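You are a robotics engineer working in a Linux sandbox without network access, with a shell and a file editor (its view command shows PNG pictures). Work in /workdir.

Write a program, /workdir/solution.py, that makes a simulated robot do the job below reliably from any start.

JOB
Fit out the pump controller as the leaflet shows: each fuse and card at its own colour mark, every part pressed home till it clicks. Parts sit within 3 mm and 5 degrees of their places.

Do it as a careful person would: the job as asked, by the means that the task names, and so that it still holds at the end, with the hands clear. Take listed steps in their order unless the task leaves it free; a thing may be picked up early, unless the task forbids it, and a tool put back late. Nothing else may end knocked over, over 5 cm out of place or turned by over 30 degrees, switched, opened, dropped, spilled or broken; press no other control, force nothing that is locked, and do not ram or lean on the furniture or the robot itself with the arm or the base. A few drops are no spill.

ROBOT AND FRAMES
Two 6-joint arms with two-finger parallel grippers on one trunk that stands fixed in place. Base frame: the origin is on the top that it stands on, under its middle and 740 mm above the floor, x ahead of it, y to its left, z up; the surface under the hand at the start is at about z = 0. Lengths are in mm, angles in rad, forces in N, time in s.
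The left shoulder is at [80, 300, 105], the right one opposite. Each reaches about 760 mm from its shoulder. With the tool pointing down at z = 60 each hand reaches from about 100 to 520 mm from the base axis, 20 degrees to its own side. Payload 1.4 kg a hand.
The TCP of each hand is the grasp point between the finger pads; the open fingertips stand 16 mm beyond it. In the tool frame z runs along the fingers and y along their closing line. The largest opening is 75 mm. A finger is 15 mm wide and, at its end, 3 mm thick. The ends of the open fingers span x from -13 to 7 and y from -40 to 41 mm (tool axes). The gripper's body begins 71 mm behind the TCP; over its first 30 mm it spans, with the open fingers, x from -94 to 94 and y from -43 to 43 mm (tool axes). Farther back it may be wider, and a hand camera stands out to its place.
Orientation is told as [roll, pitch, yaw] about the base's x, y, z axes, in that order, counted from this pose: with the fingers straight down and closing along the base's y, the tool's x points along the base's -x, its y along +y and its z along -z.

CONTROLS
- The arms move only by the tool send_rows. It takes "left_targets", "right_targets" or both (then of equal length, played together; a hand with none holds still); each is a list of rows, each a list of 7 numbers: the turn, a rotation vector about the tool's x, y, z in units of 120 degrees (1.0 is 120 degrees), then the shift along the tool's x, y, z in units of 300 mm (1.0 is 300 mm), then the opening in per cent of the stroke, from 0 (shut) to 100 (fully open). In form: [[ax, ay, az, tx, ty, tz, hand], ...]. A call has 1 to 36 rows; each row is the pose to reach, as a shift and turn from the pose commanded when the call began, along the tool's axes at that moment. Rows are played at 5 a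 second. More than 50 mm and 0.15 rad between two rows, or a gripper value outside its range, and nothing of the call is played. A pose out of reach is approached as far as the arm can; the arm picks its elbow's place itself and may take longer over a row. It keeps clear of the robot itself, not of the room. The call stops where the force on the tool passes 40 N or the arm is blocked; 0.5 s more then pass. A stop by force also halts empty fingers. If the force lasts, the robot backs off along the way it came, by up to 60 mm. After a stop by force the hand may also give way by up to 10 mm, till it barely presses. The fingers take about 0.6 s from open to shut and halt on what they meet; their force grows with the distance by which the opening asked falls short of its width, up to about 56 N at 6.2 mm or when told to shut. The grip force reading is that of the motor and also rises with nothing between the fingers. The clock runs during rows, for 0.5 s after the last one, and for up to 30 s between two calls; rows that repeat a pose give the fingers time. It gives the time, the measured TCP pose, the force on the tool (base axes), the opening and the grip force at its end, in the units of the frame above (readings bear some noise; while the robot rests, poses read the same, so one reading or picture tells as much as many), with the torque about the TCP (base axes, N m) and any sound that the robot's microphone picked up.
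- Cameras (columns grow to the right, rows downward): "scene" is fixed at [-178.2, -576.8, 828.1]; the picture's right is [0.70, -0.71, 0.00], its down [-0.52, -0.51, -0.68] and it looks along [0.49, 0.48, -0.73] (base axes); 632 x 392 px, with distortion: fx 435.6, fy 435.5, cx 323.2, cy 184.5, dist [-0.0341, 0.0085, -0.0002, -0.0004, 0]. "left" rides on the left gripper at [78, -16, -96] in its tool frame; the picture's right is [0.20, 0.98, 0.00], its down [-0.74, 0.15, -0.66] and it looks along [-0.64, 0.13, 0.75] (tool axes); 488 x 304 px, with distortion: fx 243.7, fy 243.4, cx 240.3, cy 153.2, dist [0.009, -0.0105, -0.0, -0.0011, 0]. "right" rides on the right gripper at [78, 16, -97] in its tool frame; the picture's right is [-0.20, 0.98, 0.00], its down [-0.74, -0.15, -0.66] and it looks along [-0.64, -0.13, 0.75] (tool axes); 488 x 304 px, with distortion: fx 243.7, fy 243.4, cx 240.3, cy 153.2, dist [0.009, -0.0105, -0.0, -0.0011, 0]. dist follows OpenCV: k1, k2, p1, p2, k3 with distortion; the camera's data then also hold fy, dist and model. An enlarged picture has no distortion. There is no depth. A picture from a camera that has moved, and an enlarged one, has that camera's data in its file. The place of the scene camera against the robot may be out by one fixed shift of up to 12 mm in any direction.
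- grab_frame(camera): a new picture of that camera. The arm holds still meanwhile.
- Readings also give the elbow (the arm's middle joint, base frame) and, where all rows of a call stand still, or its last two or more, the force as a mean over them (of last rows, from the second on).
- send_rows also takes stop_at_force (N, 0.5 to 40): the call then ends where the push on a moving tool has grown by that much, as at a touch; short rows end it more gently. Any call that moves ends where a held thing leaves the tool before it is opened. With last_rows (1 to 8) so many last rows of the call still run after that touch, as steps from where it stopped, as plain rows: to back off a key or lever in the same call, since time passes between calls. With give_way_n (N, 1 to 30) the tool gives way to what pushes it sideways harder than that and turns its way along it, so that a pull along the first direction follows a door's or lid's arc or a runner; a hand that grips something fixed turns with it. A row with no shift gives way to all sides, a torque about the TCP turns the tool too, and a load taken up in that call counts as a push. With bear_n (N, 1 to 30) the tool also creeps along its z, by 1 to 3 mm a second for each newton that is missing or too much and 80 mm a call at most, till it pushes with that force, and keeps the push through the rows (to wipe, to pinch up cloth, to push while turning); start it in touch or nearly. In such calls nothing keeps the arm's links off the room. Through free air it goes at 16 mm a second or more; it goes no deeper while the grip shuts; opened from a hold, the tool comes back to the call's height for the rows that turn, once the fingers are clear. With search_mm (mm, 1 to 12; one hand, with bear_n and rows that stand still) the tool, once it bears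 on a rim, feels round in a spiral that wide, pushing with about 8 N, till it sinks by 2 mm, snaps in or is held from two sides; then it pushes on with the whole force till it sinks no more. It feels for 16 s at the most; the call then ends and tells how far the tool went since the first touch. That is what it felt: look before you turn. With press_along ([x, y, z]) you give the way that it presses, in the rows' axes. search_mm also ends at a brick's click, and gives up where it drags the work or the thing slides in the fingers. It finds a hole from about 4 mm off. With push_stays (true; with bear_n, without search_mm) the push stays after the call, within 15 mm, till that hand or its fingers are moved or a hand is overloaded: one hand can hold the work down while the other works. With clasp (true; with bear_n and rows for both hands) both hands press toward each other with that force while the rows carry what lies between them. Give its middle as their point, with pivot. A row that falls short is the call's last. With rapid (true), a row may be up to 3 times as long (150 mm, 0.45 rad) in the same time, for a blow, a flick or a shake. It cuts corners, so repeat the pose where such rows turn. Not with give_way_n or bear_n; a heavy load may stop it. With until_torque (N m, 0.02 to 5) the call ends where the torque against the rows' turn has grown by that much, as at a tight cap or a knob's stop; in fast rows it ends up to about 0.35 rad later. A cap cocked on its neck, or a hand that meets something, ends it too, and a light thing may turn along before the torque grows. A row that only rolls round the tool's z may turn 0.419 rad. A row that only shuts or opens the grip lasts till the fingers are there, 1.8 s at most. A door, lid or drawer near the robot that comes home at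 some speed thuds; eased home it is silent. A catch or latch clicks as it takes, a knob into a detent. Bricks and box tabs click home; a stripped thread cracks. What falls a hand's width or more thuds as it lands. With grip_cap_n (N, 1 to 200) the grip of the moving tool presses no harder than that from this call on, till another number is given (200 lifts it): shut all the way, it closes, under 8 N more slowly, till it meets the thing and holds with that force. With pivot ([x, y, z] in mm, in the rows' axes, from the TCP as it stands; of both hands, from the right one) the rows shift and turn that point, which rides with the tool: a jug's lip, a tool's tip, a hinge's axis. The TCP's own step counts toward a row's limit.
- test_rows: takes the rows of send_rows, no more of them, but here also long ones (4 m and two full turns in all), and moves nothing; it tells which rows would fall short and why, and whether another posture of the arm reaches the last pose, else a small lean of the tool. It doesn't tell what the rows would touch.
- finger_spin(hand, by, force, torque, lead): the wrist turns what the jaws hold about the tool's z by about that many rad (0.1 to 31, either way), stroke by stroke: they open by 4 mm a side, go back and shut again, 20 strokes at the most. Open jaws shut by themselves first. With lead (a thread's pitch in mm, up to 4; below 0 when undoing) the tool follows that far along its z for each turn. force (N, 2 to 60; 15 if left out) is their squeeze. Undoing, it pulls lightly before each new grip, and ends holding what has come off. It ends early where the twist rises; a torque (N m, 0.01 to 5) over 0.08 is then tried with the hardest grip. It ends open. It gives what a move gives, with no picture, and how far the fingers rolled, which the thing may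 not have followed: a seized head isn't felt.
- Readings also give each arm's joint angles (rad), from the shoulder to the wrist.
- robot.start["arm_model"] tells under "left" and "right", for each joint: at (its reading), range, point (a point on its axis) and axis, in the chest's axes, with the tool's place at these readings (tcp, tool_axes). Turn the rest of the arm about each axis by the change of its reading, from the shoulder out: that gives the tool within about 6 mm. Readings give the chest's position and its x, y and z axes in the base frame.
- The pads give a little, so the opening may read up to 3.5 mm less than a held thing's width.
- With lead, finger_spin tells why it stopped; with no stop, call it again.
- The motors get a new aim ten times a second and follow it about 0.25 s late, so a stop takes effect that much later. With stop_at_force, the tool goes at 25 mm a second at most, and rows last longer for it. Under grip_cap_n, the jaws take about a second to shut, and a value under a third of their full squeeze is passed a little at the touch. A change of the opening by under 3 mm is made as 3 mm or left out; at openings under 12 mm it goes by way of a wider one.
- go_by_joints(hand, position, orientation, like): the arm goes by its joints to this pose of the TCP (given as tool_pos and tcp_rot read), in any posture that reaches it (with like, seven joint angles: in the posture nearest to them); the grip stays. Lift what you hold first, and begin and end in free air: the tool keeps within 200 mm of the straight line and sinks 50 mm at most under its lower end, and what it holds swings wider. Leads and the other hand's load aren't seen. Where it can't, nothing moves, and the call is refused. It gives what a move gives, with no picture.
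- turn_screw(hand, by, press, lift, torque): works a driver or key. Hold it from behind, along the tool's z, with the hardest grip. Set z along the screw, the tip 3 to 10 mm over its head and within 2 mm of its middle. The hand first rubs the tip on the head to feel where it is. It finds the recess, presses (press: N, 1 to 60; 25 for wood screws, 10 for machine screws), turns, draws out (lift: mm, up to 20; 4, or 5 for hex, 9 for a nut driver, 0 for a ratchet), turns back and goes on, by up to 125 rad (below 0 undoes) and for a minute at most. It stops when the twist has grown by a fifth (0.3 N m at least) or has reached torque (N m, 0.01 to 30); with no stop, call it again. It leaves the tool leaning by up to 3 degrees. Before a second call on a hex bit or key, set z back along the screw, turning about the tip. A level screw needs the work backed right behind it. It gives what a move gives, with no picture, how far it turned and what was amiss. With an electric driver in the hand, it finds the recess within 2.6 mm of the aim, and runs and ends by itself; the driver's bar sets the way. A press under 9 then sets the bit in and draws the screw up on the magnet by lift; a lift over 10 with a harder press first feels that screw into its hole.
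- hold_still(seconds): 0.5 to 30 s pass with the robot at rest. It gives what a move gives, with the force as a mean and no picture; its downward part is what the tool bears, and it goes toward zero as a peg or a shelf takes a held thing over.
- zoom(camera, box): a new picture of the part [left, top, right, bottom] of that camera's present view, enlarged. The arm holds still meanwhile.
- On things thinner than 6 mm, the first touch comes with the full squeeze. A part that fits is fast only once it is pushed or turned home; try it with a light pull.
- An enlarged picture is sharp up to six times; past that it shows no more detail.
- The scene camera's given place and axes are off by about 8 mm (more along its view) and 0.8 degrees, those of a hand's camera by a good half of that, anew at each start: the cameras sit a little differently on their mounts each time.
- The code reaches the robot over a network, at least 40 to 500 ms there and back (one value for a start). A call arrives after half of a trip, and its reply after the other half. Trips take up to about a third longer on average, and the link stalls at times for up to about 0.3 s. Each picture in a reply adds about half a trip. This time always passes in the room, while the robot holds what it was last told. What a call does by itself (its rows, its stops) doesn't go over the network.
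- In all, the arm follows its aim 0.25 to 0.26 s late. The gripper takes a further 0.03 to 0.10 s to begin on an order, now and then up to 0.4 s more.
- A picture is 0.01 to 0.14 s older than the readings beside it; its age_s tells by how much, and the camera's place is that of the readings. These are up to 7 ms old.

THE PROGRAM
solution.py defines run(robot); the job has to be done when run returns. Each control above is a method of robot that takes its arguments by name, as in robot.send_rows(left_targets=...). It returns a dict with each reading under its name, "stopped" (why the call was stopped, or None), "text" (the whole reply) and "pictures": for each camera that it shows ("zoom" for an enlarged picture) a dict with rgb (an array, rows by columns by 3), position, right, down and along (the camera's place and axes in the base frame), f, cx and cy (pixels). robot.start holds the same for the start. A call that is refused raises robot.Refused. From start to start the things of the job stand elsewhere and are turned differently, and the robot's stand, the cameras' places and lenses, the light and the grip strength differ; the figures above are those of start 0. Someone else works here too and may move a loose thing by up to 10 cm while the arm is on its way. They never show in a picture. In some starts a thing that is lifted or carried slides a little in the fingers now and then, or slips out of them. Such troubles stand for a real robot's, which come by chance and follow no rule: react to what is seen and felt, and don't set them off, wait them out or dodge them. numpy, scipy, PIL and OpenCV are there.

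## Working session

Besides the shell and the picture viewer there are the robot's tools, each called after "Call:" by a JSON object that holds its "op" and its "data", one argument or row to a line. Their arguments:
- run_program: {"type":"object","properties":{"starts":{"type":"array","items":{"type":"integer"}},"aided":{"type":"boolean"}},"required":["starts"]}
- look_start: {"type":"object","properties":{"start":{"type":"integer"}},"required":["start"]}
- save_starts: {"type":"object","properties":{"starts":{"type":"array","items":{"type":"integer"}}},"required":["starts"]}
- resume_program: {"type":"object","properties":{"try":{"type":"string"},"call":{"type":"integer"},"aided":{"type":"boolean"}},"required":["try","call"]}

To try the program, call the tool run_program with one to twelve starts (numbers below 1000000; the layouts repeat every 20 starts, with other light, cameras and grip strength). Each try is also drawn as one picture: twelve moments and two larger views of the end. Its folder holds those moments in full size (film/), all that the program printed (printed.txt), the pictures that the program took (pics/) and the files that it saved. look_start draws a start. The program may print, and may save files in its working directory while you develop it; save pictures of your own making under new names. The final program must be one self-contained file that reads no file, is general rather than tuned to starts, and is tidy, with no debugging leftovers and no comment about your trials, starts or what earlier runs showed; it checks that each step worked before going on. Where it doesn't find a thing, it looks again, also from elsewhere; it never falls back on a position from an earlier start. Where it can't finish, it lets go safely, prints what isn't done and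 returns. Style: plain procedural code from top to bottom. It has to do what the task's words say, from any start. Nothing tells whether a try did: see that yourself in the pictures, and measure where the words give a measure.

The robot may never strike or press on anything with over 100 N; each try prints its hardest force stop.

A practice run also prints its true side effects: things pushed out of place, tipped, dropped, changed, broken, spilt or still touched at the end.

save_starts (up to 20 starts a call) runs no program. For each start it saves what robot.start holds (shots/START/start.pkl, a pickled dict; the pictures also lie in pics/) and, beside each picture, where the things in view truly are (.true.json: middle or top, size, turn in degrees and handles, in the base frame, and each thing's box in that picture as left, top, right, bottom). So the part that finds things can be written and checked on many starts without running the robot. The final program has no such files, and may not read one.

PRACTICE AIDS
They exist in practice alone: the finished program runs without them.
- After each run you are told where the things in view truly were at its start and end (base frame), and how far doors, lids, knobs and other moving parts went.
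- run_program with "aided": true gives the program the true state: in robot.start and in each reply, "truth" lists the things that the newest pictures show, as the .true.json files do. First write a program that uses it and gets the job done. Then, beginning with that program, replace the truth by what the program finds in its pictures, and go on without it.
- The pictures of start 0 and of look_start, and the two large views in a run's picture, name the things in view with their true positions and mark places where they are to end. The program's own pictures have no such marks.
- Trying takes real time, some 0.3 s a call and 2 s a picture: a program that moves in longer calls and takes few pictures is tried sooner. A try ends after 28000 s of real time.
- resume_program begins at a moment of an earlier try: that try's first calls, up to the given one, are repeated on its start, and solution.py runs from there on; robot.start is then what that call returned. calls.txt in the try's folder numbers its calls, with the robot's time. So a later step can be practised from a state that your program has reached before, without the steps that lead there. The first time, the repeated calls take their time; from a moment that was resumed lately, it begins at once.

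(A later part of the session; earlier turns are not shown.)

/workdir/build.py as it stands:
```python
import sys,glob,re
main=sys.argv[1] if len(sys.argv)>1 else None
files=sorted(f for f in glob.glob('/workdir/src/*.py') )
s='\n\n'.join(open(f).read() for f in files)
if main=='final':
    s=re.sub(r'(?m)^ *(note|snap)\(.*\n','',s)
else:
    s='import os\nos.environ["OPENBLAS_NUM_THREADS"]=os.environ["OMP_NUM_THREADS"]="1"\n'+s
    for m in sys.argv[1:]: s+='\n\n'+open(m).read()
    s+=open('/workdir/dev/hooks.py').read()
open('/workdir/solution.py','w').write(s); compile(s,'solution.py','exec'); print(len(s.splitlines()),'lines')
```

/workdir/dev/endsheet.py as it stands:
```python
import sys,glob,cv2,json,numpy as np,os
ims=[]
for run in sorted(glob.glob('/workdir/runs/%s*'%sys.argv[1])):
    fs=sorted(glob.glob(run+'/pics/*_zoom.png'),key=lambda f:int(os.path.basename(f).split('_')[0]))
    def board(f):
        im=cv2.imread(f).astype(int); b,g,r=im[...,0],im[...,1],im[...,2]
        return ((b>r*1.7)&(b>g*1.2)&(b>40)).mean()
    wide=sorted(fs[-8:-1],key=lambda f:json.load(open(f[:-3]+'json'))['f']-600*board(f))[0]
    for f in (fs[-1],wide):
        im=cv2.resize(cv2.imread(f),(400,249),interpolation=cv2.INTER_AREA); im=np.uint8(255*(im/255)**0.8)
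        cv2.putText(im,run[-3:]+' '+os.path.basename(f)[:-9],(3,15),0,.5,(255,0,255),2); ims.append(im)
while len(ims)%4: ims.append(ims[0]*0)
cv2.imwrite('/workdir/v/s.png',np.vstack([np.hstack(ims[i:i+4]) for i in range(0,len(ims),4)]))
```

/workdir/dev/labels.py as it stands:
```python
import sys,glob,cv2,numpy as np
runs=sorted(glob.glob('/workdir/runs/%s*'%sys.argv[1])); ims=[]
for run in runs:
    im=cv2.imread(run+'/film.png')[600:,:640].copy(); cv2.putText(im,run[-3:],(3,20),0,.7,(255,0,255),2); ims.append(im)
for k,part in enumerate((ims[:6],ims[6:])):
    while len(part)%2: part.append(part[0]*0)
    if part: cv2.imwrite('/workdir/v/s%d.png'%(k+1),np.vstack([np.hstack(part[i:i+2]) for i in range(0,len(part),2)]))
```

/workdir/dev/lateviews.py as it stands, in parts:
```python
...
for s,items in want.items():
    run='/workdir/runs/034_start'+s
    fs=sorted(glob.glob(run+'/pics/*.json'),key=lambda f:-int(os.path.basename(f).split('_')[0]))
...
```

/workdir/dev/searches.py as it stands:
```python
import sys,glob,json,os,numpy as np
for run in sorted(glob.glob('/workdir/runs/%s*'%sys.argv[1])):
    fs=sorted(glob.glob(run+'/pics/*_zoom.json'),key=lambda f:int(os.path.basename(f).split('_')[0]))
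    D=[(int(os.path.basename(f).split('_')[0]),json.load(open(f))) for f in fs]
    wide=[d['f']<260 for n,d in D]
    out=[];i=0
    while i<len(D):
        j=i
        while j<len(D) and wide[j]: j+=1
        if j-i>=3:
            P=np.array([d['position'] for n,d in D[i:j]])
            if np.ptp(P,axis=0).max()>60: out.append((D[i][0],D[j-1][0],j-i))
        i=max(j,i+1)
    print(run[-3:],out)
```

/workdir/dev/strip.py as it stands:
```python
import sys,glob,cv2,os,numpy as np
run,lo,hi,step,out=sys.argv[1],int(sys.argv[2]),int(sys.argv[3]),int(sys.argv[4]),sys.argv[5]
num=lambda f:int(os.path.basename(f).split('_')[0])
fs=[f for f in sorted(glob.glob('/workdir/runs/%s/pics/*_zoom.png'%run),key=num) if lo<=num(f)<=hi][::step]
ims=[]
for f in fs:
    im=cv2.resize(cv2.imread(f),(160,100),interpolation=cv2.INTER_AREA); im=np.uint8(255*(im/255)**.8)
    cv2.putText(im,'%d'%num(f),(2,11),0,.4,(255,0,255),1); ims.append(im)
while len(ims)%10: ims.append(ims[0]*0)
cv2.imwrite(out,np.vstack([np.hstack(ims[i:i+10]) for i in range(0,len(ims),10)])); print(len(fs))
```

```bash
cd /workdir && cp dev/final_b.py solution.py && for s in 211 215 219; do echo == $s; grep -E "FORCED|TRY|before pick| pick |shut|RESULT|search|PUSH|STOPPED|HEARD|Error|Traceback" runs/037_start$s/notes.txt | cut -c1-150; done
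```

```text
== 211
  89  143.9 p42 FORCED False
  89  143.9 p42 TRY wireless 1
  96  196.8 p45 before pick 0.51 2.01 [-0.14  0.3  -0.25 -0.04 -0.05 -0.14]
  96  196.8 p45 pick left 5 12.64 [ 0.17  0.19 -0.97] [-41.56 372.38  37.05]
 101  203.6 p45 shut 19.00 19.80
 113  222.4 p48 shut 23.80 25.00
 127  248.9 p51 shut 18.70 19.80
 152  285.6 p60 HEARD snap
 155  290.5 p60 PUSH wireless 0 True 1.11 [ 0.02  0.19 -0.16  0.07  0.18  1.11] (0, 0)
 158  293.5 p61 RESULT wireless True
 158  293.5 p61 TRY converter 1
 164  306.2 p64 search converter 135 [-50.24  90.49  38.04]
 198  382.8 p81 before pick 0.31 0.24 [-0.42 11.07 -2.09  5.57  1.8  -4.95]
 198  382.8 p81 TRY converter 2
 207  406.3 p85 before pick 0.30 0.19 [ 1.54 11.41 -1.01  7.6   0.19 -3.82]
 207  406.3 p85 TRY converter 3
 218  433.3 p90 before pick 0.56 0.19 [ 0.36 -9.31  0.61 -5.36  0.11 -1.26]
 218  433.3 p90 pick left 4 10.77 [-0.09  0.34 -0.93] [ 34.21 406.56  27.48]
 224  442.4 p90 shut 30.90 31.80
 236  466.1 p93 shut 23.80 24.80
 266  511.7 p103 HEARD snap
 269  516.6 p103 PUSH converter 0 True 3.81 [-0.58  0.03  0.17 -0.79 -1.7   3.81] (0, 0)
 272  519.4 p104 RESULT converter True
== 215
  89  164.2 p42 FORCED True
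  89  164.2 p42 TRY converter 1
  96  209.5 p45 before pick 0.10 1.32 [-0.82  1.8   0.31 -0.26 -0.35 -0.24]
  96  209.5 p45 TRY converter 2
 102  223.8 p48 before pick 0.10 1.40 [-1.13  3.63  1.13 -0.08 -0.69 -0.53]
 102  223.8 p48 TRY converter 3
 108  237.0 p51 before pick 0.10 1.89 [-0.24 -0.94 -0.04  0.76  0.25 -0.63]
 108  237.0 p51 pick left 5 9.27 [-0.07  0.26 -0.96] [184.98 336.25  34.5 ]
 113  244.9 p51 shut 30.90 31.80
 131  275.8 p57 HEARD snap
 134  281.3 p57 PUSH converter 0 True 0.36 [-0.18 -0.31  0.1  -0.32  0.14  0.36] (0, 0)
 137  284.4 p58 RESULT converter True
 137  284.4 p58 TRY blue fuse 1
 147  302.8 p64 before pick 0.10 1.93 [-0.06  0.65 -0.04  0.06 -0.22 -0.32]
 147  302.8 p64 TRY blue fuse 2
 156  319.5 p70 before pick 0.10 1.83 [ 0.28  0.31 -0.02 -0.08 -0.01 -0.35]
 156  319.5 p70 TRY blue fuse 3
 165  336.3 p76 before pick 0.10 1.94 [ 0.14  0.35  0.01 -0.07 -0.01 -0.39]
 165  336.3 p76 pick right 5 1.11 [-0.02 -0.   -1.  ] [ -41.97 -461.52   16.74]
 170  344.5 p76 shut 17.80 19.00
 182  369.0 p79 shut 3.90 4.30
 196  399.1 p82 shut 17.90 19.00
 216  436.7 p88 HEARD snap
 219  442.0 p88 PUSH blue fuse 0 True 0.03 [-0.29  0.38 -0.1  -0.12  0.83  0.03] (0, 0)
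 222  445.3 p89 RESULT blue fuse True
 222  445.3 p89 TRY plug 1
 228  461.6 p92 before pick 0.10 2.91 [-0.02 -0.47  0.4   0.13  0.03 -0.18]
 228  461.6 p92 TRY plug 2
 234  475.4 p95 before pick 0.10 2.94 [-0.02 -0.9  -0.05  0.85  0.66  0.34]
 234  475.4 p95 TRY plug 3
 240  490.1 p98 before pick 0.10 2.91 [ 0.03 -0.39  0.35  0.18  0.01 -0.1 ]
 240  490.1 p98 pick right 5 7.76 [-0.01 -0.22 -0.98] [  65.7  -393.64   24.98]
 245  497.9 p98 shut 21.80 22.90
 257  522.3 p101 shut 19.10 20.30
 282  572.1 p109 HEARD snap
 285  578.9 p109 PUSH plug 0 True -0.50 [-0.15  0.07 -0.01 -0.56  0.08 -0.5 ] (0, 0)
 288  582.3 p110 RESULT plug True
== 219
  89  166.3 p42 FORCED True
  89  166.3 p42 TRY converter 1
  96  212.7 p45 before pick 0.10 2.02 [-0.61 -0.14  0.06  0.44 -0.93  0.06]
  96  212.7 p45 TRY converter 2
 102  229.6 p48 before pick 0.10 2.02 [-0.46  0.    0.04 -0.01 -0.6  -0.12]
 102  229.6 p48 TRY converter 3
 108  246.8 p51 before pick 0.10 2.02 [-0.6   0.05 -0.01 -0.01 -0.62 -0.1 ]
 108  246.8 p51 pick left 4 1.52 [ 0.21  0.22 -0.95] [ 89.5  336.71  33.88]
 113  254.8 p51 shut 24.00 24.80
 131  288.1 p57 HEARD snap
 134  293.5 p57 PUSH converter 0 True 0.85 [-0.42 -0.1   0.06  0.18 -0.31  0.85] (0, 0)
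 137  297.1 p58 RESULT converter True
 137  297.1 p58 TRY blue fuse 1
 150  330.2 p61 TRY blue fuse 2
 156  342.2 p64 before pick 0.10 2.10 [ 0.07  0.6  -0.01  0.14 -0.05 -0.19]
 156  342.2 p64 TRY blue fuse 3
 162  360.1 p67 before pick 0.10 2.14 [-0.13  0.85 -0.08  0.1   0.07 -0.45]
 162  360.1 p67 TRY blue fuse 4
 168  377.9 p70 before pick 0.10 2.24 [-0.25  0.97 -0.09  0.13  0.06 -0.4 ]
 168  377.9 p70 pick right 5 0.92 [-0.04 -0.   -1.  ] [ -37.95 -336.38   24.44]
 173  385.9 p70 shut 17.80 19.00
 185  407.6 p73 shut 4.00 4.30
 199  435.5 p76 shut 18.00 19.00
 223  478.1 p84 HEARD snap
 226  483.7 p84 PUSH blue fuse 0 True 0.14 [ 0.25 -0.39  0.54 -0.   -0.1   0.14] (0, 0)
 229  486.9 p85 RESULT blue fuse True
 229  486.9 p85 TRY plug 1
 236  503.6 p89 before pick 0.10 2.94 [ 0.15 -0.07 -0.75  0.06  0.11 -0.3 ]
 236  503.6 p89 TRY plug 2
 243  519.8 p93 before pick 0.10 2.93 [-0.3   0.38 -0.36 -0.01 -0.18 -0.52]
 243  519.8 p93 TRY plug 3
 250  536.6 p97 before pick 0.10 2.92 [-0.23  0.    0.19 -1.46  0.72 -1.16]
 250  536.6 p97 pick right 5 1.44 [ 0.48 -0.14 -0.87] [  11.87 -434.57   18.26]
 256  546.0 p97 shut 19.00 18.80
 268  570.8 p100 shut 13.00 13.90
 293  619.0 p109 HEARD snap
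 296  624.6 p109 PUSH plug 0 True 0.44 [-0.45 -0.22  0.13 -0.65 -0.01  0.44] (0, 0)
 299  627.8 p110 RESULT plug True
```

```bash
cd /workdir && python build.py final && cp solution.py dev/final_c.py && diff dev/final_b.py solution.py; python dev/lint.py 2>&1 | tail -5; grep -nE "note\(|snap\(|pickle|open\(|import " solution.py; ls runs shots 2>/dev/null | grep -E "3[01][0-9]$"
```

```text
2622 lines
1571c1571
<                   tries=0, doubts=0, failures=[], leads=[], refuted=[]) for name in ORDER]
---
>                   tries=0, doubts=[], failures=[], leads=[], refuted=[]) for name in ORDER]
1866c1866
<     """Make sure of a part's pose: where it was last seen, then round that place, then all over the bench."""
---
>     """Make sure of a part's pose: where it was last seen, then round that place, all over the bench, and in the holders."""
1883c1883
<     return False
---
>     return any(study(job, part, np.array(top, float)) for kind, top, _ in HOLDERS if kind == part["model"]["kind"])
2181c2181,2183
<     """Take a part up. A last look from just above tells whether it still lies as it did."""
---
>     """Take a part up. A last look from just above tells whether it still lies as it did.
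> 
>     In the hand's shadow that look may tell nothing; a part that was then twice found again at its place is taken there."""
2190,2192c2192,2200
<     if not made_out(fit) or fit["colour"] < -0.35:
<         part["doubts"] += 1
<         if part["doubts"] > 1:
---
>     distance, angle = gap(before, fit["T"], model["middle"])
>     moved = distance > 6 or angle > 10
>     if made_out(fit) and fit["colour"] > (1 if moved else -0.35):
>         settle(part, fit["T"], view["camera"][:3, 3])
>         if moved:
>             return False
>     else:
>         part["doubts"].append(part["place"])
>         if len(part["doubts"]) > 1:
2194,2195c2202,2203
<         return False
<     settle(part, fit["T"], view["camera"][:3, 3])
---
>         if sum(np.linalg.norm(place - part["place"]) < 3 for place in part["doubts"]) < 3:
>             return False
2197,2199d2204
<     distance, angle = gap(before, part["T"], model["middle"])
<     if distance > 6 or angle > 10:
<         return False
2543c2548
< TRIES = 14
---
> TRIES = 20
unused top: []
send unused set() undefined {'refusal'}
keys never read: ['keepdims', 'borderMode', 'interpolation', 'fx', 'flags', 'optimize', 'indexing', 'default', 'initial', 'stop_at_force']
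longest 140 0
['        print("Not done: the controller was not found; nothing was touched.")', '    print("Not fitted: " + ", ".join(left) if left else "All parts are fitted.")']
3:import functools
4:import itertools
5:import math
6:import re
8:import cv2
9:import numpy as np
10:from scipy.spatial.transform import Rotation
```

Call:
{"op": "run_program", "data": {
  "starts": [311,312,314,319,300,303,305,307,316,318],
  "aided": false
}}

```text
start 311: the program ran to its end; ended at 3930 s after 1788 calls; force stops 0; side effects: none; picture: runs/038_start311/film.png
truly, at the start (base frame, mm): converter module middle [363.0, 309.0, 13.0], turned -168.0 degrees; wireless module middle [293.0, 273.0, 16.0], turned -133.0 degrees; processor module middle [423.0, 291.0, 16.0], turned 91.0 degrees; finned cooler middle [235.0, 287.0, 14.0], turned 127.0 degrees; red blade fuse middle [302.0, -438.0, 11.0], turned 0.0 degrees; yellow blade fuse middle [338.0, -319.0, 11.0], turned 174.0 degrees; blue blade fuse middle [360.0, -526.0, 3.0], turned 160.0 degrees; green blade fuse middle [248.0, -372.0, 11.0], turned -95.0 degrees; terminal plug middle [303.0, -280.0, 15.0], turned 53.0 degrees; terminal plug middle [289.0, -522.0, 7.0], turned -118.0 degrees; terminal plug middle [177.0, -441.0, 7.0], turned -128.0 degrees; terminal plug middle [234.0, -502.0, 7.0], turned 162.0 degrees; cube relay middle [488.0, -272.0, 21.0], turned -144.0 degrees; cube relay middle [434.0, -330.0, 21.0], turned -149.0 degrees; cube relay middle [496.0, -371.0, 21.0], turned 140.0 degrees; cube relay middle [395.0, -458.0, 29.0], turned -90.0 degrees
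truly, at the end (base frame, mm): converter module middle [363.0, 309.0, 13.0], turned -168.0 degrees; wireless module middle [280.0, -68.0, 32.0], turned -90.0 degrees; processor module middle [280.0, -2.0, 33.0], turned -90.0 degrees; finned cooler middle [280.0, -4.0, 46.0], turned 90.0 degrees; red blade fuse middle [332.0, -114.0, 33.0], turned 90.0 degrees; yellow blade fuse middle [332.0, -150.0, 33.0], turned -90.0 degrees; blue blade fuse middle [332.0, -186.0, 33.0], turned -90.0 degrees; green blade fuse middle [332.0, -222.0, 33.0], turned -90.0 degrees; terminal plug middle [278.0, -114.0, 35.0], turned -90.0 degrees; terminal plug middle [278.0, -186.0, 35.0], turned -90.0 degrees; terminal plug middle [278.0, -150.0, 35.0], turned -90.0 degrees; terminal plug middle [278.0, -222.0, 35.0], turned -89.0 degrees; cube relay middle [384.0, -222.0, 42.0], turned -90.0 degrees; cube relay middle [384.0, -186.0, 42.0], turned -90.0 degrees; cube relay middle [384.0, -150.0, 42.0], turned -90.0 degrees; cube relay middle [384.0, -114.0, 42.0], turned -90.0 degrees
Not fitted: converter

start 312: the program ran to its end; ended at 2162 s after 1265 calls; force stops 0; side effects: none; picture: runs/038_start312/film.png
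truly, at the start (base frame, mm): converter module middle [492.0, 325.0, 18.0], turned -167.0 degrees; wireless module middle [304.0, 332.0, 16.0], turned -129.0 degrees; processor module middle [367.0, 327.0, 18.0], turned 96.0 degrees; red blade fuse middle [349.0, -336.0, 11.0], turned -96.0 degrees; yellow blade fuse middle [325.0, -242.0, 20.0], turned -90.0 degrees; blue blade fuse middle [259.0, -459.0, 3.0], turned 86.0 degrees; green blade fuse middle [347.0, -287.0, 11.0], turned -52.0 degrees; terminal plug middle [193.0, -161.0, 8.0], turned 49.0 degrees; terminal plug middle [187.0, -384.0, 7.0], turned -175.0 degrees; terminal plug middle [381.0, -463.0, 7.0], turned -10.0 degrees; terminal plug middle [338.0, -493.0, 7.0], turned -21.0 degrees; cube relay middle [456.0, -244.0, 21.0], turned 125.0 degrees; cube relay middle [436.0, -313.0, 21.0], turned 112.0 degrees; cube relay middle [503.0, -313.0, 21.0], turned 170.0 degrees; cube relay middle [395.0, -408.0, 29.0], turned -90.0 degrees; red output card middle [308.0, 151.0, 22.0], turned 174.0 degrees
truly, at the end (base frame, mm): converter module middle [384.0, -20.0, 34.0], turned -90.0 degrees; wireless module middle [280.0, -18.0, 32.0], turned -90.0 degrees; processor module middle [280.0, 48.0, 33.0], turned -90.0 degrees; finned cooler middle [280.0, 46.0, 46.0], turned -90.0 degrees; red blade fuse middle [332.0, -64.0, 33.0], turned -90.0 degrees; yellow blade fuse middle [332.0, -100.0, 34.0], turned -90.0 degrees; blue blade fuse middle [332.0, -136.0, 33.0], turned 90.0 degrees; green blade fuse middle [332.0, -172.0, 33.0], turned 90.0 degrees; terminal plug middle [278.0, -100.0, 35.0], turned -90.0 degrees; terminal plug middle [278.0, -172.0, 35.0], turned -90.0 degrees; terminal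 plug middle [278.0, -136.0, 35.0], turned -90.0 degrees; terminal plug middle [278.0, -64.0, 35.0], turned -90.0 degrees; cube relay middle [384.0, -136.0, 42.0], turned -89.0 degrees; cube relay middle [384.0, -100.0, 42.0], turned -89.0 degrees; cube relay middle [384.0, -172.0, 42.0], turned -90.0 degrees; cube relay middle [384.0, -64.0, 42.0], turned -90.0 degrees
All parts are fitted.

start 314: the program ran to its end; ended at 3154 s after 1488 calls; force stops 1, the hardest at 42 N; side effects: none; picture: runs/038_start314/film.png
truly, at the start (base frame, mm): converter module middle [495.0, 45.0, 18.0], turned 28.0 degrees; wireless module middle [228.0, 53.0, 16.0], turned -146.0 degrees; processor module middle [481.0, -18.0, 17.0], turned 15.0 degrees; finned cooler middle [112.0, 91.0, 11.0], turned -48.0 degrees; yellow blade fuse middle [325.0, -442.0, 20.0], turned -90.0 degrees; blue blade fuse middle [336.0, -644.0, 6.0], turned 171.0 degrees; green blade fuse middle [343.0, -487.0, 11.0], turned -6.0 degrees; terminal plug middle [238.0, -436.0, 15.0], turned -16.0 degrees; terminal plug middle [228.0, -680.0, 7.0], turned -121.0 degrees; terminal plug middle [196.0, -495.0, 8.0], turned 133.0 degrees; terminal plug middle [194.0, -643.0, 7.0], turned 156.0 degrees; cube relay middle [515.0, -233.0, 21.0], turned 167.0 degrees; cube relay middle [475.0, -491.0, 21.0], turned 142.0 degrees; cube relay middle [395.0, -554.0, 29.0], turned -90.0 degrees; cube relay middle [449.0, -542.0, 21.0], turned 127.0 degrees; red output card middle [301.0, -3.0, 12.0], turned -87.0 degrees
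truly, at the end (base frame, mm): converter module middle [385.0, -220.0, 35.0], turned -90.0 degrees; wireless module middle [281.0, -218.0, 32.0], turned -90.0 degrees; processor module middle [280.0, -152.0, 33.0], turned -90.0 degrees; finned cooler middle [280.0, -154.0, 46.0], turned 90.0 degrees; red blade fuse middle [332.0, -264.0, 34.0], turned -90.0 degrees; yellow blade fuse middle [332.0, -300.0, 33.0], turned -90.0 degrees; blue blade fuse middle [332.0, -336.0, 33.0], turned 90.0 degrees; green blade fuse middle [332.0, -372.0, 33.0], turned -90.0 degrees; terminal plug middle [278.0, -264.0, 35.0], turned -90.0 degrees; terminal plug middle [278.0, -372.0, 35.0], turned -90.0 degrees; terminal plug middle [278.0, -300.0, 35.0], turned -90.0 degrees; terminal plug middle [278.0, -336.0, 35.0], turned -90.0 degrees; cube relay middle [384.0, -300.0, 42.0], turned -90.0 degrees; cube relay middle [384.0, -336.0, 42.0], turned -90.0 degrees; cube relay middle [384.0, -264.0, 42.0], turned -90.0 degrees; cube relay middle [384.0, -372.0, 42.0], turned -90.0 degrees
All parts are fitted.

start 319: the program ran to its end; ended at 2046 s after 1204 calls; force stops 0; side effects: none; picture: runs/038_start319/film.png
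truly, at the start (base frame, mm): converter module middle [423.0, 288.0, 19.0], turned 71.0 degrees; wireless module middle [199.0, 251.0, 9.0], turned -12.0 degrees; processor module middle [528.0, 315.0, 17.0], turned -75.0 degrees; finned cooler middle [264.0, 324.0, 19.0], turned -133.0 degrees; red blade fuse middle [232.0, -351.0, 11.0], turned -70.0 degrees; yellow blade fuse middle [344.0, -246.0, 11.0], turned -10.0 degrees; blue blade fuse middle [268.0, -385.0, 11.0], turned 82.0 degrees; green blade fuse middle [287.0, -281.0, 11.0], turned 126.0 degrees; terminal plug middle [172.0, -244.0, 7.0], turned 126.0 degrees; terminal plug middle [187.0, -411.0, 7.0], turned -148.0 degrees; terminal plug middle [251.0, -450.0, 7.0], turned 173.0 degrees; terminal plug middle [359.0, -490.0, 7.0], turned 75.0 degrees; cube relay middle [475.0, -153.0, 21.0], turned -173.0 degrees; cube relay middle [509.0, -325.0, 21.0], turned 127.0 degrees; cube relay middle [482.0, -269.0, 21.0], turned 116.0 degrees; cube relay middle [491.0, -413.0, 21.0], turned 117.0 degrees
truly, at the end (base frame, mm): converter module middle [384.0, -20.0, 34.0], turned -90.0 degrees; wireless module middle [280.0, -18.0, 32.0], turned -90.0 degrees; processor module middle [280.0, 48.0, 33.0], turned -90.0 degrees; finned cooler middle [280.0, 46.0, 46.0], turned -90.0 degrees; red blade fuse middle [332.0, -64.0, 33.0], turned -90.0 degrees; yellow blade fuse middle [332.0, -100.0, 33.0], turned -90.0 degrees; blue blade fuse middle [332.0, -136.0, 33.0], turned -90.0 degrees; green blade fuse middle [332.0, -172.0, 33.0], turned 90.0 degrees; terminal plug middle [278.0, -172.0, 36.0], turned -90.0 degrees; terminal plug middle [278.0, -64.0, 35.0], turned -90.0 degrees; terminal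 plug middle [278.0, -100.0, 35.0], turned -90.0 degrees; terminal plug middle [278.0, -136.0, 35.0], turned -90.0 degrees; cube relay middle [384.0, -172.0, 42.0], turned -89.0 degrees; cube relay middle [384.0, -136.0, 42.0], turned -90.0 degrees; cube relay middle [384.0, -100.0, 42.0], turned -90.0 degrees; cube relay middle [384.0, -64.0, 42.0], turned -90.0 degrees
All parts are fitted.

start 300: the program ran to its end; ended at 2264 s after 1263 calls; force stops 0; side effects: none; picture: runs/038_start300/film.png
truly, at the start (base frame, mm): converter module middle [414.0, 306.0, 18.0], turned -90.0 degrees; wireless module middle [191.0, 338.0, 8.0], turned -109.0 degrees; processor module middle [478.0, 197.0, 17.0], turned 114.0 degrees; finned cooler middle [264.0, 321.0, 19.0], turned -26.0 degrees; red blade fuse middle [302.0, -351.0, 11.0], turned 149.0 degrees; yellow blade fuse middle [328.0, -273.0, 11.0], turned -149.0 degrees; blue blade fuse middle [340.0, -499.0, 3.0], turned 14.0 degrees; green blade fuse middle [231.0, -302.0, 11.0], turned -62.0 degrees; terminal plug middle [173.0, -206.0, 7.0], turned -61.0 degrees; terminal plug middle [192.0, -439.0, 7.0], turned -166.0 degrees; terminal plug middle [232.0, -476.0, 7.0], turned 9.0 degrees; terminal plug middle [239.0, -390.0, 15.0], turned 2.0 degrees; cube relay middle [462.0, -44.0, 21.0], turned -114.0 degrees; cube relay middle [467.0, -291.0, 21.0], turned 122.0 degrees; cube relay middle [369.0, -270.0, 21.0], turned -110.0 degrees; cube relay middle [395.0, -408.0, 29.0], turned -90.0 degrees
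truly, at the end (base frame, mm): converter module middle [384.0, -20.0, 34.0], turned -90.0 degrees; wireless module middle [280.0, -18.0, 32.0], turned -90.0 degrees; processor module middle [280.0, 48.0, 33.0], turned -90.0 degrees; finned cooler middle [280.0, 46.0, 46.0], turned -90.0 degrees; red blade fuse middle [332.0, -64.0, 33.0], turned 90.0 degrees; yellow blade fuse middle [332.0, -100.0, 33.0], turned 90.0 degrees; blue blade fuse middle [332.0, -136.0, 33.0], turned -90.0 degrees; green blade fuse middle [332.0, -172.0, 33.0], turned -90.0 degrees; terminal plug middle [278.0, -100.0, 35.0], turned -90.0 degrees; terminal plug middle [278.0, -172.0, 35.0], turned -90.0 degrees; terminal plug middle [278.0, -136.0, 35.0], turned -90.0 degrees; terminal plug middle [278.0, -64.0, 35.0], turned -90.0 degrees; cube relay middle [384.0, -136.0, 42.0], turned -89.0 degrees; cube relay middle [384.0, -172.0, 42.0], turned -89.0 degrees; cube relay middle [384.0, -100.0, 42.0], turned -90.0 degrees; cube relay middle [384.0, -64.0, 42.0], turned -90.0 degrees
All parts are fitted.

start 303: the program ran to its end; ended at 2293 s after 1206 calls; force stops 0; side effects: none; picture: runs/038_start303/film.png
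truly, at the start (base frame, mm): converter module middle [372.0, 334.0, 18.0], turned 162.0 degrees; wireless module middle [257.0, 326.0, 16.0], turned 109.0 degrees; processor module middle [520.0, 213.0, 17.0], turned 137.0 degrees; finned cooler middle [295.0, 265.0, 19.0], turned 101.0 degrees; red blade fuse middle [242.0, -344.0, 11.0], turned -128.0 degrees; yellow blade fuse middle [356.0, -241.0, 11.0], turned 119.0 degrees; blue blade fuse middle [339.0, -445.0, 6.0], turned 43.0 degrees; green blade fuse middle [296.0, -273.0, 11.0], turned -72.0 degrees; terminal plug middle [219.0, -236.0, 15.0], turned -171.0 degrees; terminal plug middle [197.0, -371.0, 12.0], turned -89.0 degrees; terminal plug middle [298.0, -382.0, 15.0], turned 86.0 degrees; terminal plug middle [187.0, -418.0, 7.0], turned 50.0 degrees; cube relay middle [456.0, -154.0, 21.0], turned 145.0 degrees; cube relay middle [420.0, -278.0, 23.0], turned 0.0 degrees; cube relay middle [516.0, -276.0, 21.0], turned 114.0 degrees; cube relay middle [395.0, -408.0, 29.0], turned -90.0 degrees
truly, at the end (base frame, mm): converter module middle [384.0, -20.0, 34.0], turned -90.0 degrees; wireless module middle [280.0, -18.0, 32.0], turned -90.0 degrees; processor module middle [280.0, 48.0, 33.0], turned -90.0 degrees; finned cooler middle [280.0, 46.0, 46.0], turned -90.0 degrees; red blade fuse middle [332.0, -64.0, 33.0], turned 90.0 degrees; yellow blade fuse middle [332.0, -100.0, 33.0], turned 90.0 degrees; blue blade fuse middle [332.0, -136.0, 33.0], turned 90.0 degrees; green blade fuse middle [332.0, -172.0, 33.0], turned 90.0 degrees; terminal plug middle [278.0, -64.0, 35.0], turned -90.0 degrees; terminal plug middle [278.0, -136.0, 35.0], turned -90.0 degrees; terminal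 plug middle [278.0, -100.0, 35.0], turned -90.0 degrees; terminal plug middle [278.0, -172.0, 35.0], turned -90.0 degrees; cube relay middle [384.0, -172.0, 42.0], turned -90.0 degrees; cube relay middle [384.0, -100.0, 42.0], turned -89.0 degrees; cube relay middle [384.0, -136.0, 42.0], turned -89.0 degrees; cube relay middle [384.0, -64.0, 42.0], turned -89.0 degrees
All parts are fitted.

start 305: the program ran to its end; ended at 2022 s after 1256 calls; force stops 0; side effects: none; picture: runs/038_start305/film.png
truly, at the start (base frame, mm): converter module middle [468.0, 350.0, 19.0], turned -139.0 degrees; wireless module middle [176.0, 302.0, 8.0], turned -122.0 degrees; processor module middle [437.0, 230.0, 17.0], turned -91.0 degrees; finned cooler middle [213.0, 395.0, 14.0], turned -99.0 degrees; red blade fuse middle [319.0, -277.0, 11.0], turned 81.0 degrees; yellow blade fuse middle [365.0, -209.0, 11.0], turned -120.0 degrees; blue blade fuse middle [298.0, -476.0, 3.0], turned -134.0 degrees; green blade fuse middle [280.0, -240.0, 11.0], turned 170.0 degrees; terminal plug middle [165.0, -215.0, 7.0], turned 129.0 degrees; terminal plug middle [213.0, -436.0, 7.0], turned -35.0 degrees; terminal plug middle [198.0, -231.0, 11.0], turned -176.0 degrees; terminal plug middle [219.0, -297.0, 15.0], turned 169.0 degrees; cube relay middle [502.0, -77.0, 21.0], turned 154.0 degrees; cube relay middle [449.0, -297.0, 21.0], turned 126.0 degrees; cube relay middle [459.0, -230.0, 21.0], turned -164.0 degrees; cube relay middle [395.0, -358.0, 29.0], turned -90.0 degrees
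truly, at the end (base frame, mm): converter module middle [384.0, 30.0, 34.0], turned -90.0 degrees; wireless module middle [280.0, 32.0, 32.0], turned -90.0 degrees; processor module middle [280.0, 98.0, 33.0], turned -90.0 degrees; red blade fuse middle [332.0, -14.0, 33.0], turned -90.0 degrees; yellow blade fuse middle [332.0, -50.0, 33.0], turned -90.0 degrees; blue blade fuse middle [332.0, -86.0, 33.0], turned -90.0 degrees; green blade fuse middle [332.0, -122.0, 33.0], turned 90.0 degrees; terminal plug middle [278.0, -122.0, 35.0], turned -90.0 degrees; terminal plug middle [278.0, -86.0, 35.0], turned -90.0 degrees; terminal plug middle [278.0, -50.0, 35.0], turned -90.0 degrees; terminal plug middle [278.0, -14.0, 35.0], turned -90.0 degrees; cube relay middle [384.0, -122.0, 42.0], turned -89.0 degrees; cube relay middle [384.0, -50.0, 42.0], turned -90.0 degrees; cube relay middle [384.0, -86.0, 42.0], turned -90.0 degrees; cube relay middle [384.0, -14.0, 42.0], turned -90.0 degrees; red output card middle [396.0, 98.0, 46.0], turned -90.0 degrees
All parts are fitted.

start 307: the program ran to its end; ended at 2171 s after 1285 calls; force stops 0; side effects: none; picture: runs/038_start307/film.png
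truly, at the start (base frame, mm): converter module middle [419.0, 322.0, 18.0], turned -46.0 degrees; wireless module middle [175.0, 263.0, 8.0], turned -174.0 degrees; processor module middle [512.0, 297.0, 17.0], turned -45.0 degrees; finned cooler middle [156.0, 321.0, 11.0], turned 60.0 degrees; red blade fuse middle [345.0, -322.0, 11.0], turned 100.0 degrees; blue blade fuse middle [356.0, -424.0, 11.0], turned -42.0 degrees; green blade fuse middle [330.0, -267.0, 11.0], turned 53.0 degrees; terminal plug middle [159.0, -178.0, 7.0], turned -29.0 degrees; terminal plug middle [224.0, -317.0, 15.0], turned -89.0 degrees; terminal plug middle [373.0, -482.0, 7.0], turned 21.0 degrees; terminal plug middle [316.0, -500.0, 7.0], turned 160.0 degrees; cube relay middle [446.0, -297.0, 21.0], turned -142.0 degrees; cube relay middle [511.0, -290.0, 21.0], turned -122.0 degrees; cube relay middle [464.0, -343.0, 21.0], turned 82.0 degrees; red output card middle [331.0, 172.0, 32.0], turned -90.0 degrees; white sensor card middle [258.0, 240.0, 16.0], turned 11.0 degrees
truly, at the end (base frame, mm): converter module middle [383.0, -20.0, 35.0], turned -90.0 degrees; wireless module middle [280.0, -18.0, 32.0], turned -90.0 degrees; processor module middle [280.0, 48.0, 33.0], turned -90.0 degrees; finned cooler middle [280.0, 46.0, 47.0], turned -90.0 degrees; red blade fuse middle [332.0, -64.0, 34.0], turned -90.0 degrees; yellow blade fuse middle [332.0, -100.0, 33.0], turned -90.0 degrees; terminal plug middle [278.0, -64.0, 35.0], turned -90.0 degrees; terminal plug middle [278.0, -100.0, 35.0], turned -90.0 degrees; cube relay middle [384.0, -64.0, 42.0], turned -90.0 degrees; cube relay middle [384.0, -172.0, 42.0], turned -90.0 degrees; cube relay middle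 [384.0, -136.0, 42.0], turned -90.0 degrees; cube relay middle [384.0, -100.0, 42.0], turned -89.0 degrees; red output card middle [396.0, 48.0, 46.0], turned -90.0 degrees; white sensor card middle [365.0, 48.0, 46.0], turned -90.0 degrees; yellow input card middle [334.0, 48.0, 46.0], turned -90.0 degrees; controller backplane middle [330.0, -50.0, 21.0], turned -90.0 degrees
All parts are fitted.

start 316: the program ran to its end; ended at 2000 s after 1145 calls; force stops 0; side effects: none; picture: runs/038_start316/film.png
truly, at the start (base frame, mm): converter module middle [493.0, 308.0, 18.0], turned 59.0 degrees; wireless module middle [279.0, 333.0, 11.0], turned -98.0 degrees; processor module middle [480.0, 193.0, 17.0], turned -39.0 degrees; finned cooler middle [206.0, 345.0, 9.0], turned -120.0 degrees; red blade fuse middle [235.0, -385.0, 11.0], turned 73.0 degrees; blue blade fuse middle [308.0, -495.0, 3.0], turned 177.0 degrees; terminal plug middle [160.0, -191.0, 7.0], turned -120.0 degrees; terminal plug middle [232.0, -347.0, 15.0], turned -87.0 degrees; terminal plug middle [260.0, -445.0, 8.0], turned -33.0 degrees; terminal plug middle [184.0, -436.0, 7.0], turned 173.0 degrees; cube relay middle [503.0, -157.0, 21.0], turned -149.0 degrees; cube relay middle [404.0, -325.0, 29.0], turned 48.0 degrees; cube relay middle [476.0, -310.0, 21.0], turned -102.0 degrees; cube relay middle [395.0, -408.0, 29.0], turned -90.0 degrees; red output card middle [295.0, 148.0, 12.0], turned 86.0 degrees; white sensor card middle [181.0, 189.0, 8.0], turned -3.0 degrees
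truly, at the end (base frame, mm): converter module middle [384.0, -20.0, 34.0], turned -90.0 degrees; wireless module middle [280.0, -18.0, 32.0], turned -90.0 degrees; processor module middle [280.0, 48.0, 33.0], turned -90.0 degrees; finned cooler middle [280.0, 46.0, 46.0], turned 90.0 degrees; terminal plug middle [278.0, -172.0, 35.0], turned -90.0 degrees; terminal plug middle [278.0, -64.0, 35.0], turned -90.0 degrees; terminal plug middle [278.0, -100.0, 35.0], turned -90.0 degrees; terminal plug middle [278.0, -136.0, 35.0], turned -90.0 degrees; cube relay middle [384.0, -136.0, 42.0], turned -89.0 degrees; cube relay middle [384.0, -100.0, 42.0], turned -90.0 degrees; cube relay middle [384.0, -172.0, 42.0], turned -90.0 degrees; cube relay middle [384.0, -64.0, 42.0], turned -89.0 degrees; red output card middle [396.0, 48.0, 46.0], turned -90.0 degrees; white sensor card middle [365.0, 48.0, 46.0], turned -90.0 degrees; yellow input card middle [334.0, 48.0, 46.0], turned -90.0 degrees; controller backplane middle [330.0, -50.0, 21.0], turned -90.0 degrees
All parts are fitted.

start 318: the program ran to its end; ended at 2410 s after 1342 calls; force stops 2, the hardest at 42 N; side effects: none; picture: runs/038_start318/film.png
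truly, at the start (base frame, mm): converter module middle [411.0, 224.0, 18.0], turned 42.0 degrees; processor module middle [454.0, 105.0, 17.0], turned 150.0 degrees; finned cooler middle [278.0, 213.0, 19.0], turned -2.0 degrees; red blade fuse middle [288.0, -457.0, 11.0], turned -42.0 degrees; yellow blade fuse middle [325.0, -342.0, 20.0], turned -90.0 degrees; blue blade fuse middle [139.0, -564.0, 3.0], turned -46.0 degrees; green blade fuse middle [253.0, -376.0, 11.0], turned -70.0 degrees; terminal plug middle [207.0, -323.0, 14.0], turned -137.0 degrees; terminal plug middle [355.0, -401.0, 15.0], turned 7.0 degrees; terminal plug middle [305.0, -564.0, 7.0], turned -75.0 degrees; terminal plug middle [210.0, -395.0, 15.0], turned 52.0 degrees; cube relay middle [520.0, -313.0, 21.0], turned -134.0 degrees; cube relay middle [395.0, -398.0, 29.0], turned -90.0 degrees; cube relay middle [448.0, -420.0, 21.0], turned 172.0 degrees; cube relay middle [395.0, -508.0, 29.0], turned -90.0 degrees; red output card middle [213.0, 75.0, 12.0], turned -17.0 degrees
truly, at the end (base frame, mm): converter module middle [384.0, -120.0, 34.0], turned -89.0 degrees; wireless module middle [280.0, -118.0, 32.0], turned -90.0 degrees; processor module middle [280.0, -52.0, 33.0], turned -90.0 degrees; finned cooler middle [280.0, -54.0, 46.0], turned 90.0 degrees; red blade fuse middle [332.0, -164.0, 33.0], turned -90.0 degrees; yellow blade fuse middle [332.0, -200.0, 34.0], turned -90.0 degrees; blue blade fuse middle [332.0, -236.0, 33.0], turned 90.0 degrees; green blade fuse middle [332.0, -272.0, 33.0], turned 90.0 degrees; terminal plug middle [278.0, -236.0, 35.0], turned -90.0 degrees; terminal plug middle [278.0, -164.0, 35.0], turned -90.0 degrees; terminal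 plug middle [278.0, -272.0, 35.0], turned -90.0 degrees; terminal plug middle [278.0, -200.0, 35.0], turned -90.0 degrees; cube relay middle [384.0, -272.0, 42.0], turned -90.0 degrees; cube relay middle [384.0, -164.0, 42.0], turned -90.0 degrees; cube relay middle [384.0, -236.0, 42.0], turned -90.0 degrees; cube relay middle [384.0, -200.0, 42.0], turned -90.0 degrees
All parts are fitted.
```

```bash
cd /workdir && cmp solution.py dev/final_c.py && cmp solution.py runs/038_start311/solution.py && echo "solution.py = final_c = run 038" && python dev/searches.py 038 && python dev/endsheet.py 038 && python dev/labels.py 038
```

```text
solution.py = final_c = run 038
300 [(12, 18, 3), (29, 110, 33), (806, 819, 7)]
303 [(12, 18, 3), (30, 109, 32), (214, 230, 8)]
305 [(12, 18, 3), (29, 107, 32), (116, 132, 8)]
307 [(12, 18, 3), (29, 107, 32), (277, 293, 8)]
311 [(13, 18, 3), (30, 114, 33), (222, 238, 8), (391, 407, 9), (424, 441, 9), (532, 549, 9), (678, 694, 8), (1348, 1362, 8)]
312 [(12, 18, 3), (29, 107, 32), (772, 785, 7), (816, 830, 8)]
314 [(13, 19, 3), (31, 116, 33)]
316 [(12, 17, 3), (28, 106, 32)]
318 [(12, 18, 3), (29, 109, 33)]
319 [(12, 18, 3), (29, 106, 32)]
```

View /workdir/v/s.png

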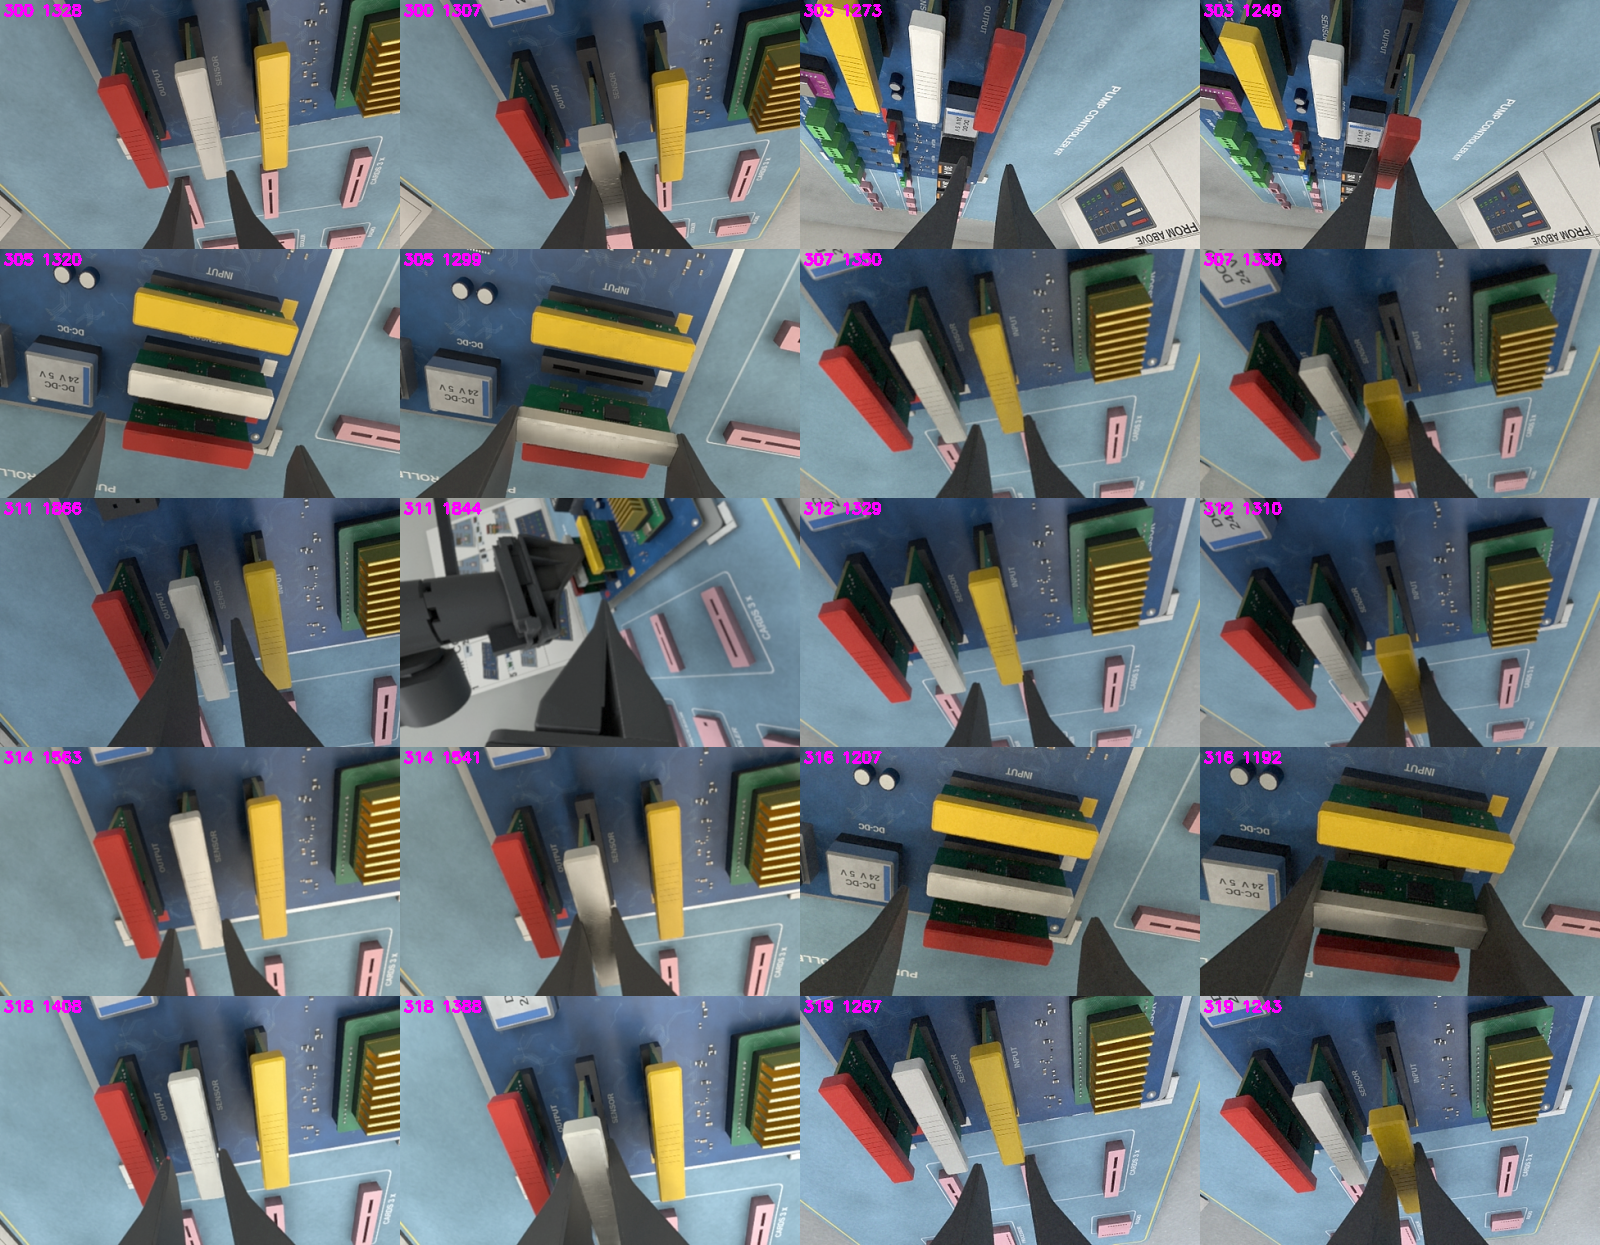

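View /workdir/runs/038_start311/film.png

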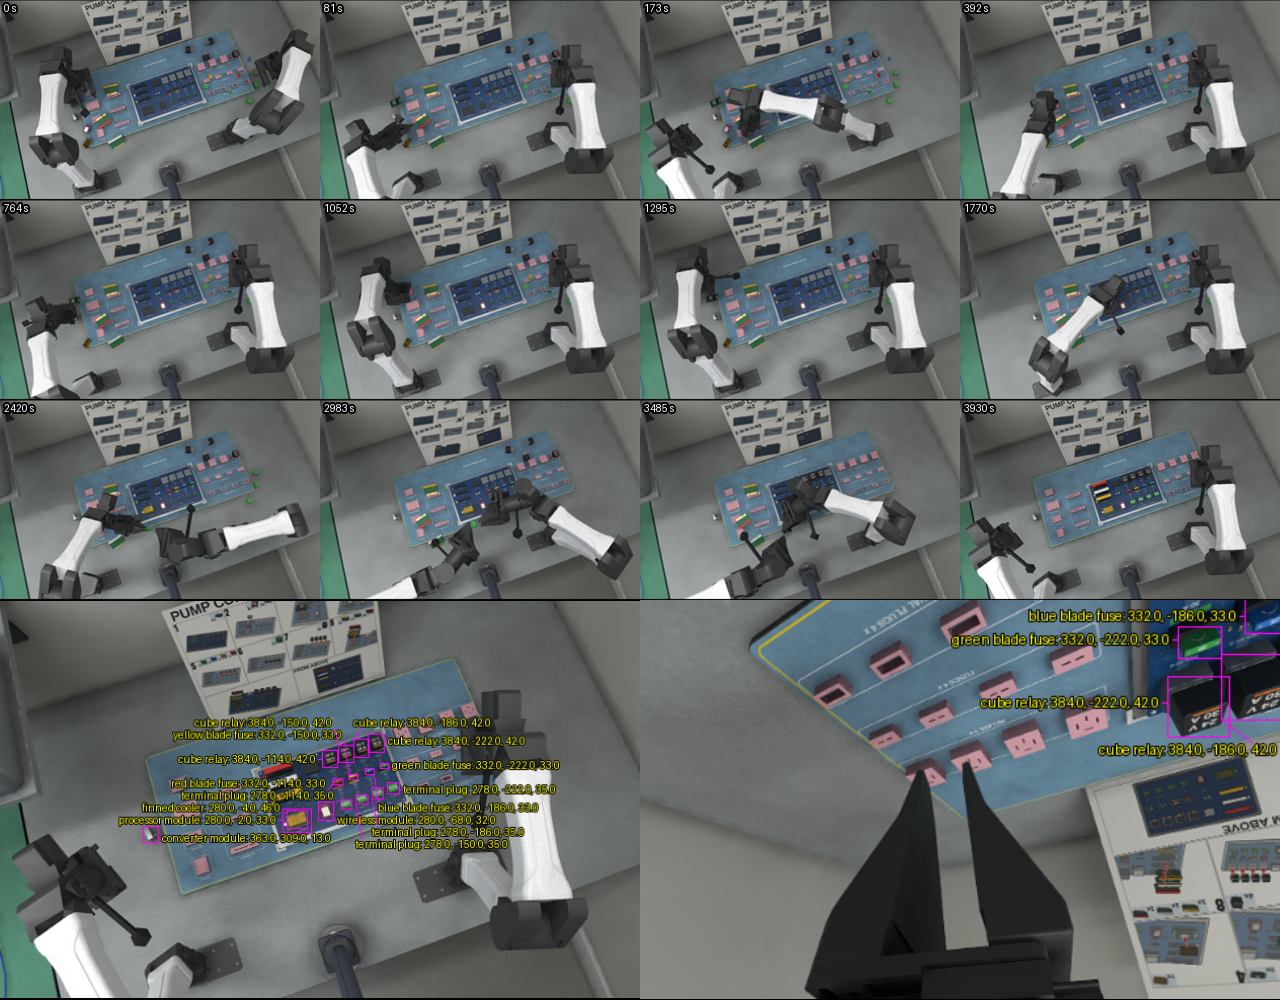

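```bash
cd /workdir && python dev/strip.py 038_start311 185 760 2 v/s3.png && python - <<'E'
import glob,cv2,os,numpy as np,re
num=lambda f:int(os.path.basename(f).split('_')[0])
ims=[]
for s,n,m in (('300',806,819),('303',214,230),('305',116,132),('307',277,293),('311',1348,1362),('312',772,785),('312',816,830)):
    fs=sorted(glob.glob('runs/038_start%s/pics/*_zoom.png'%s),key=num)
    for f in [f for f in fs if num(f)<n][-6:]+[f for f in fs if num(f)>m][:2]:
        im=cv2.resize(cv2.imread(f),(224,140),interpolation=cv2.INTER_AREA); im=np.uint8(255*(im/255)**.8)
        cv2.putText(im,s+' %d'%num(f),(3,13),0,.45,(255,0,255),2); ims.append(im)
cv2.imwrite('v/s4.png',np.vstack([np.hstack(ims[i:i+8]) for i in range(0,len(ims),8)]))
s=open('dev/lateviews.py').read()
s=re.sub(r"want=\{.*?\]\}\n","""want={'305':[('cooler',(280,96,46))],'307':[('blue fuse',(332,-136,33)),('green fuse',(332,-172,33)),('plug',(278,-136,35)),('plug',(278,-172,35))],
'316':[('red fuse',(332,-64,33)),('yellow fuse',(332,-100,33)),('blue fuse',(332,-136,33)),('green fuse',(332,-172,33))]}\n""",s,flags=re.S).replace('034_start','038_start')
exec(s)
E
```

```text
90
```

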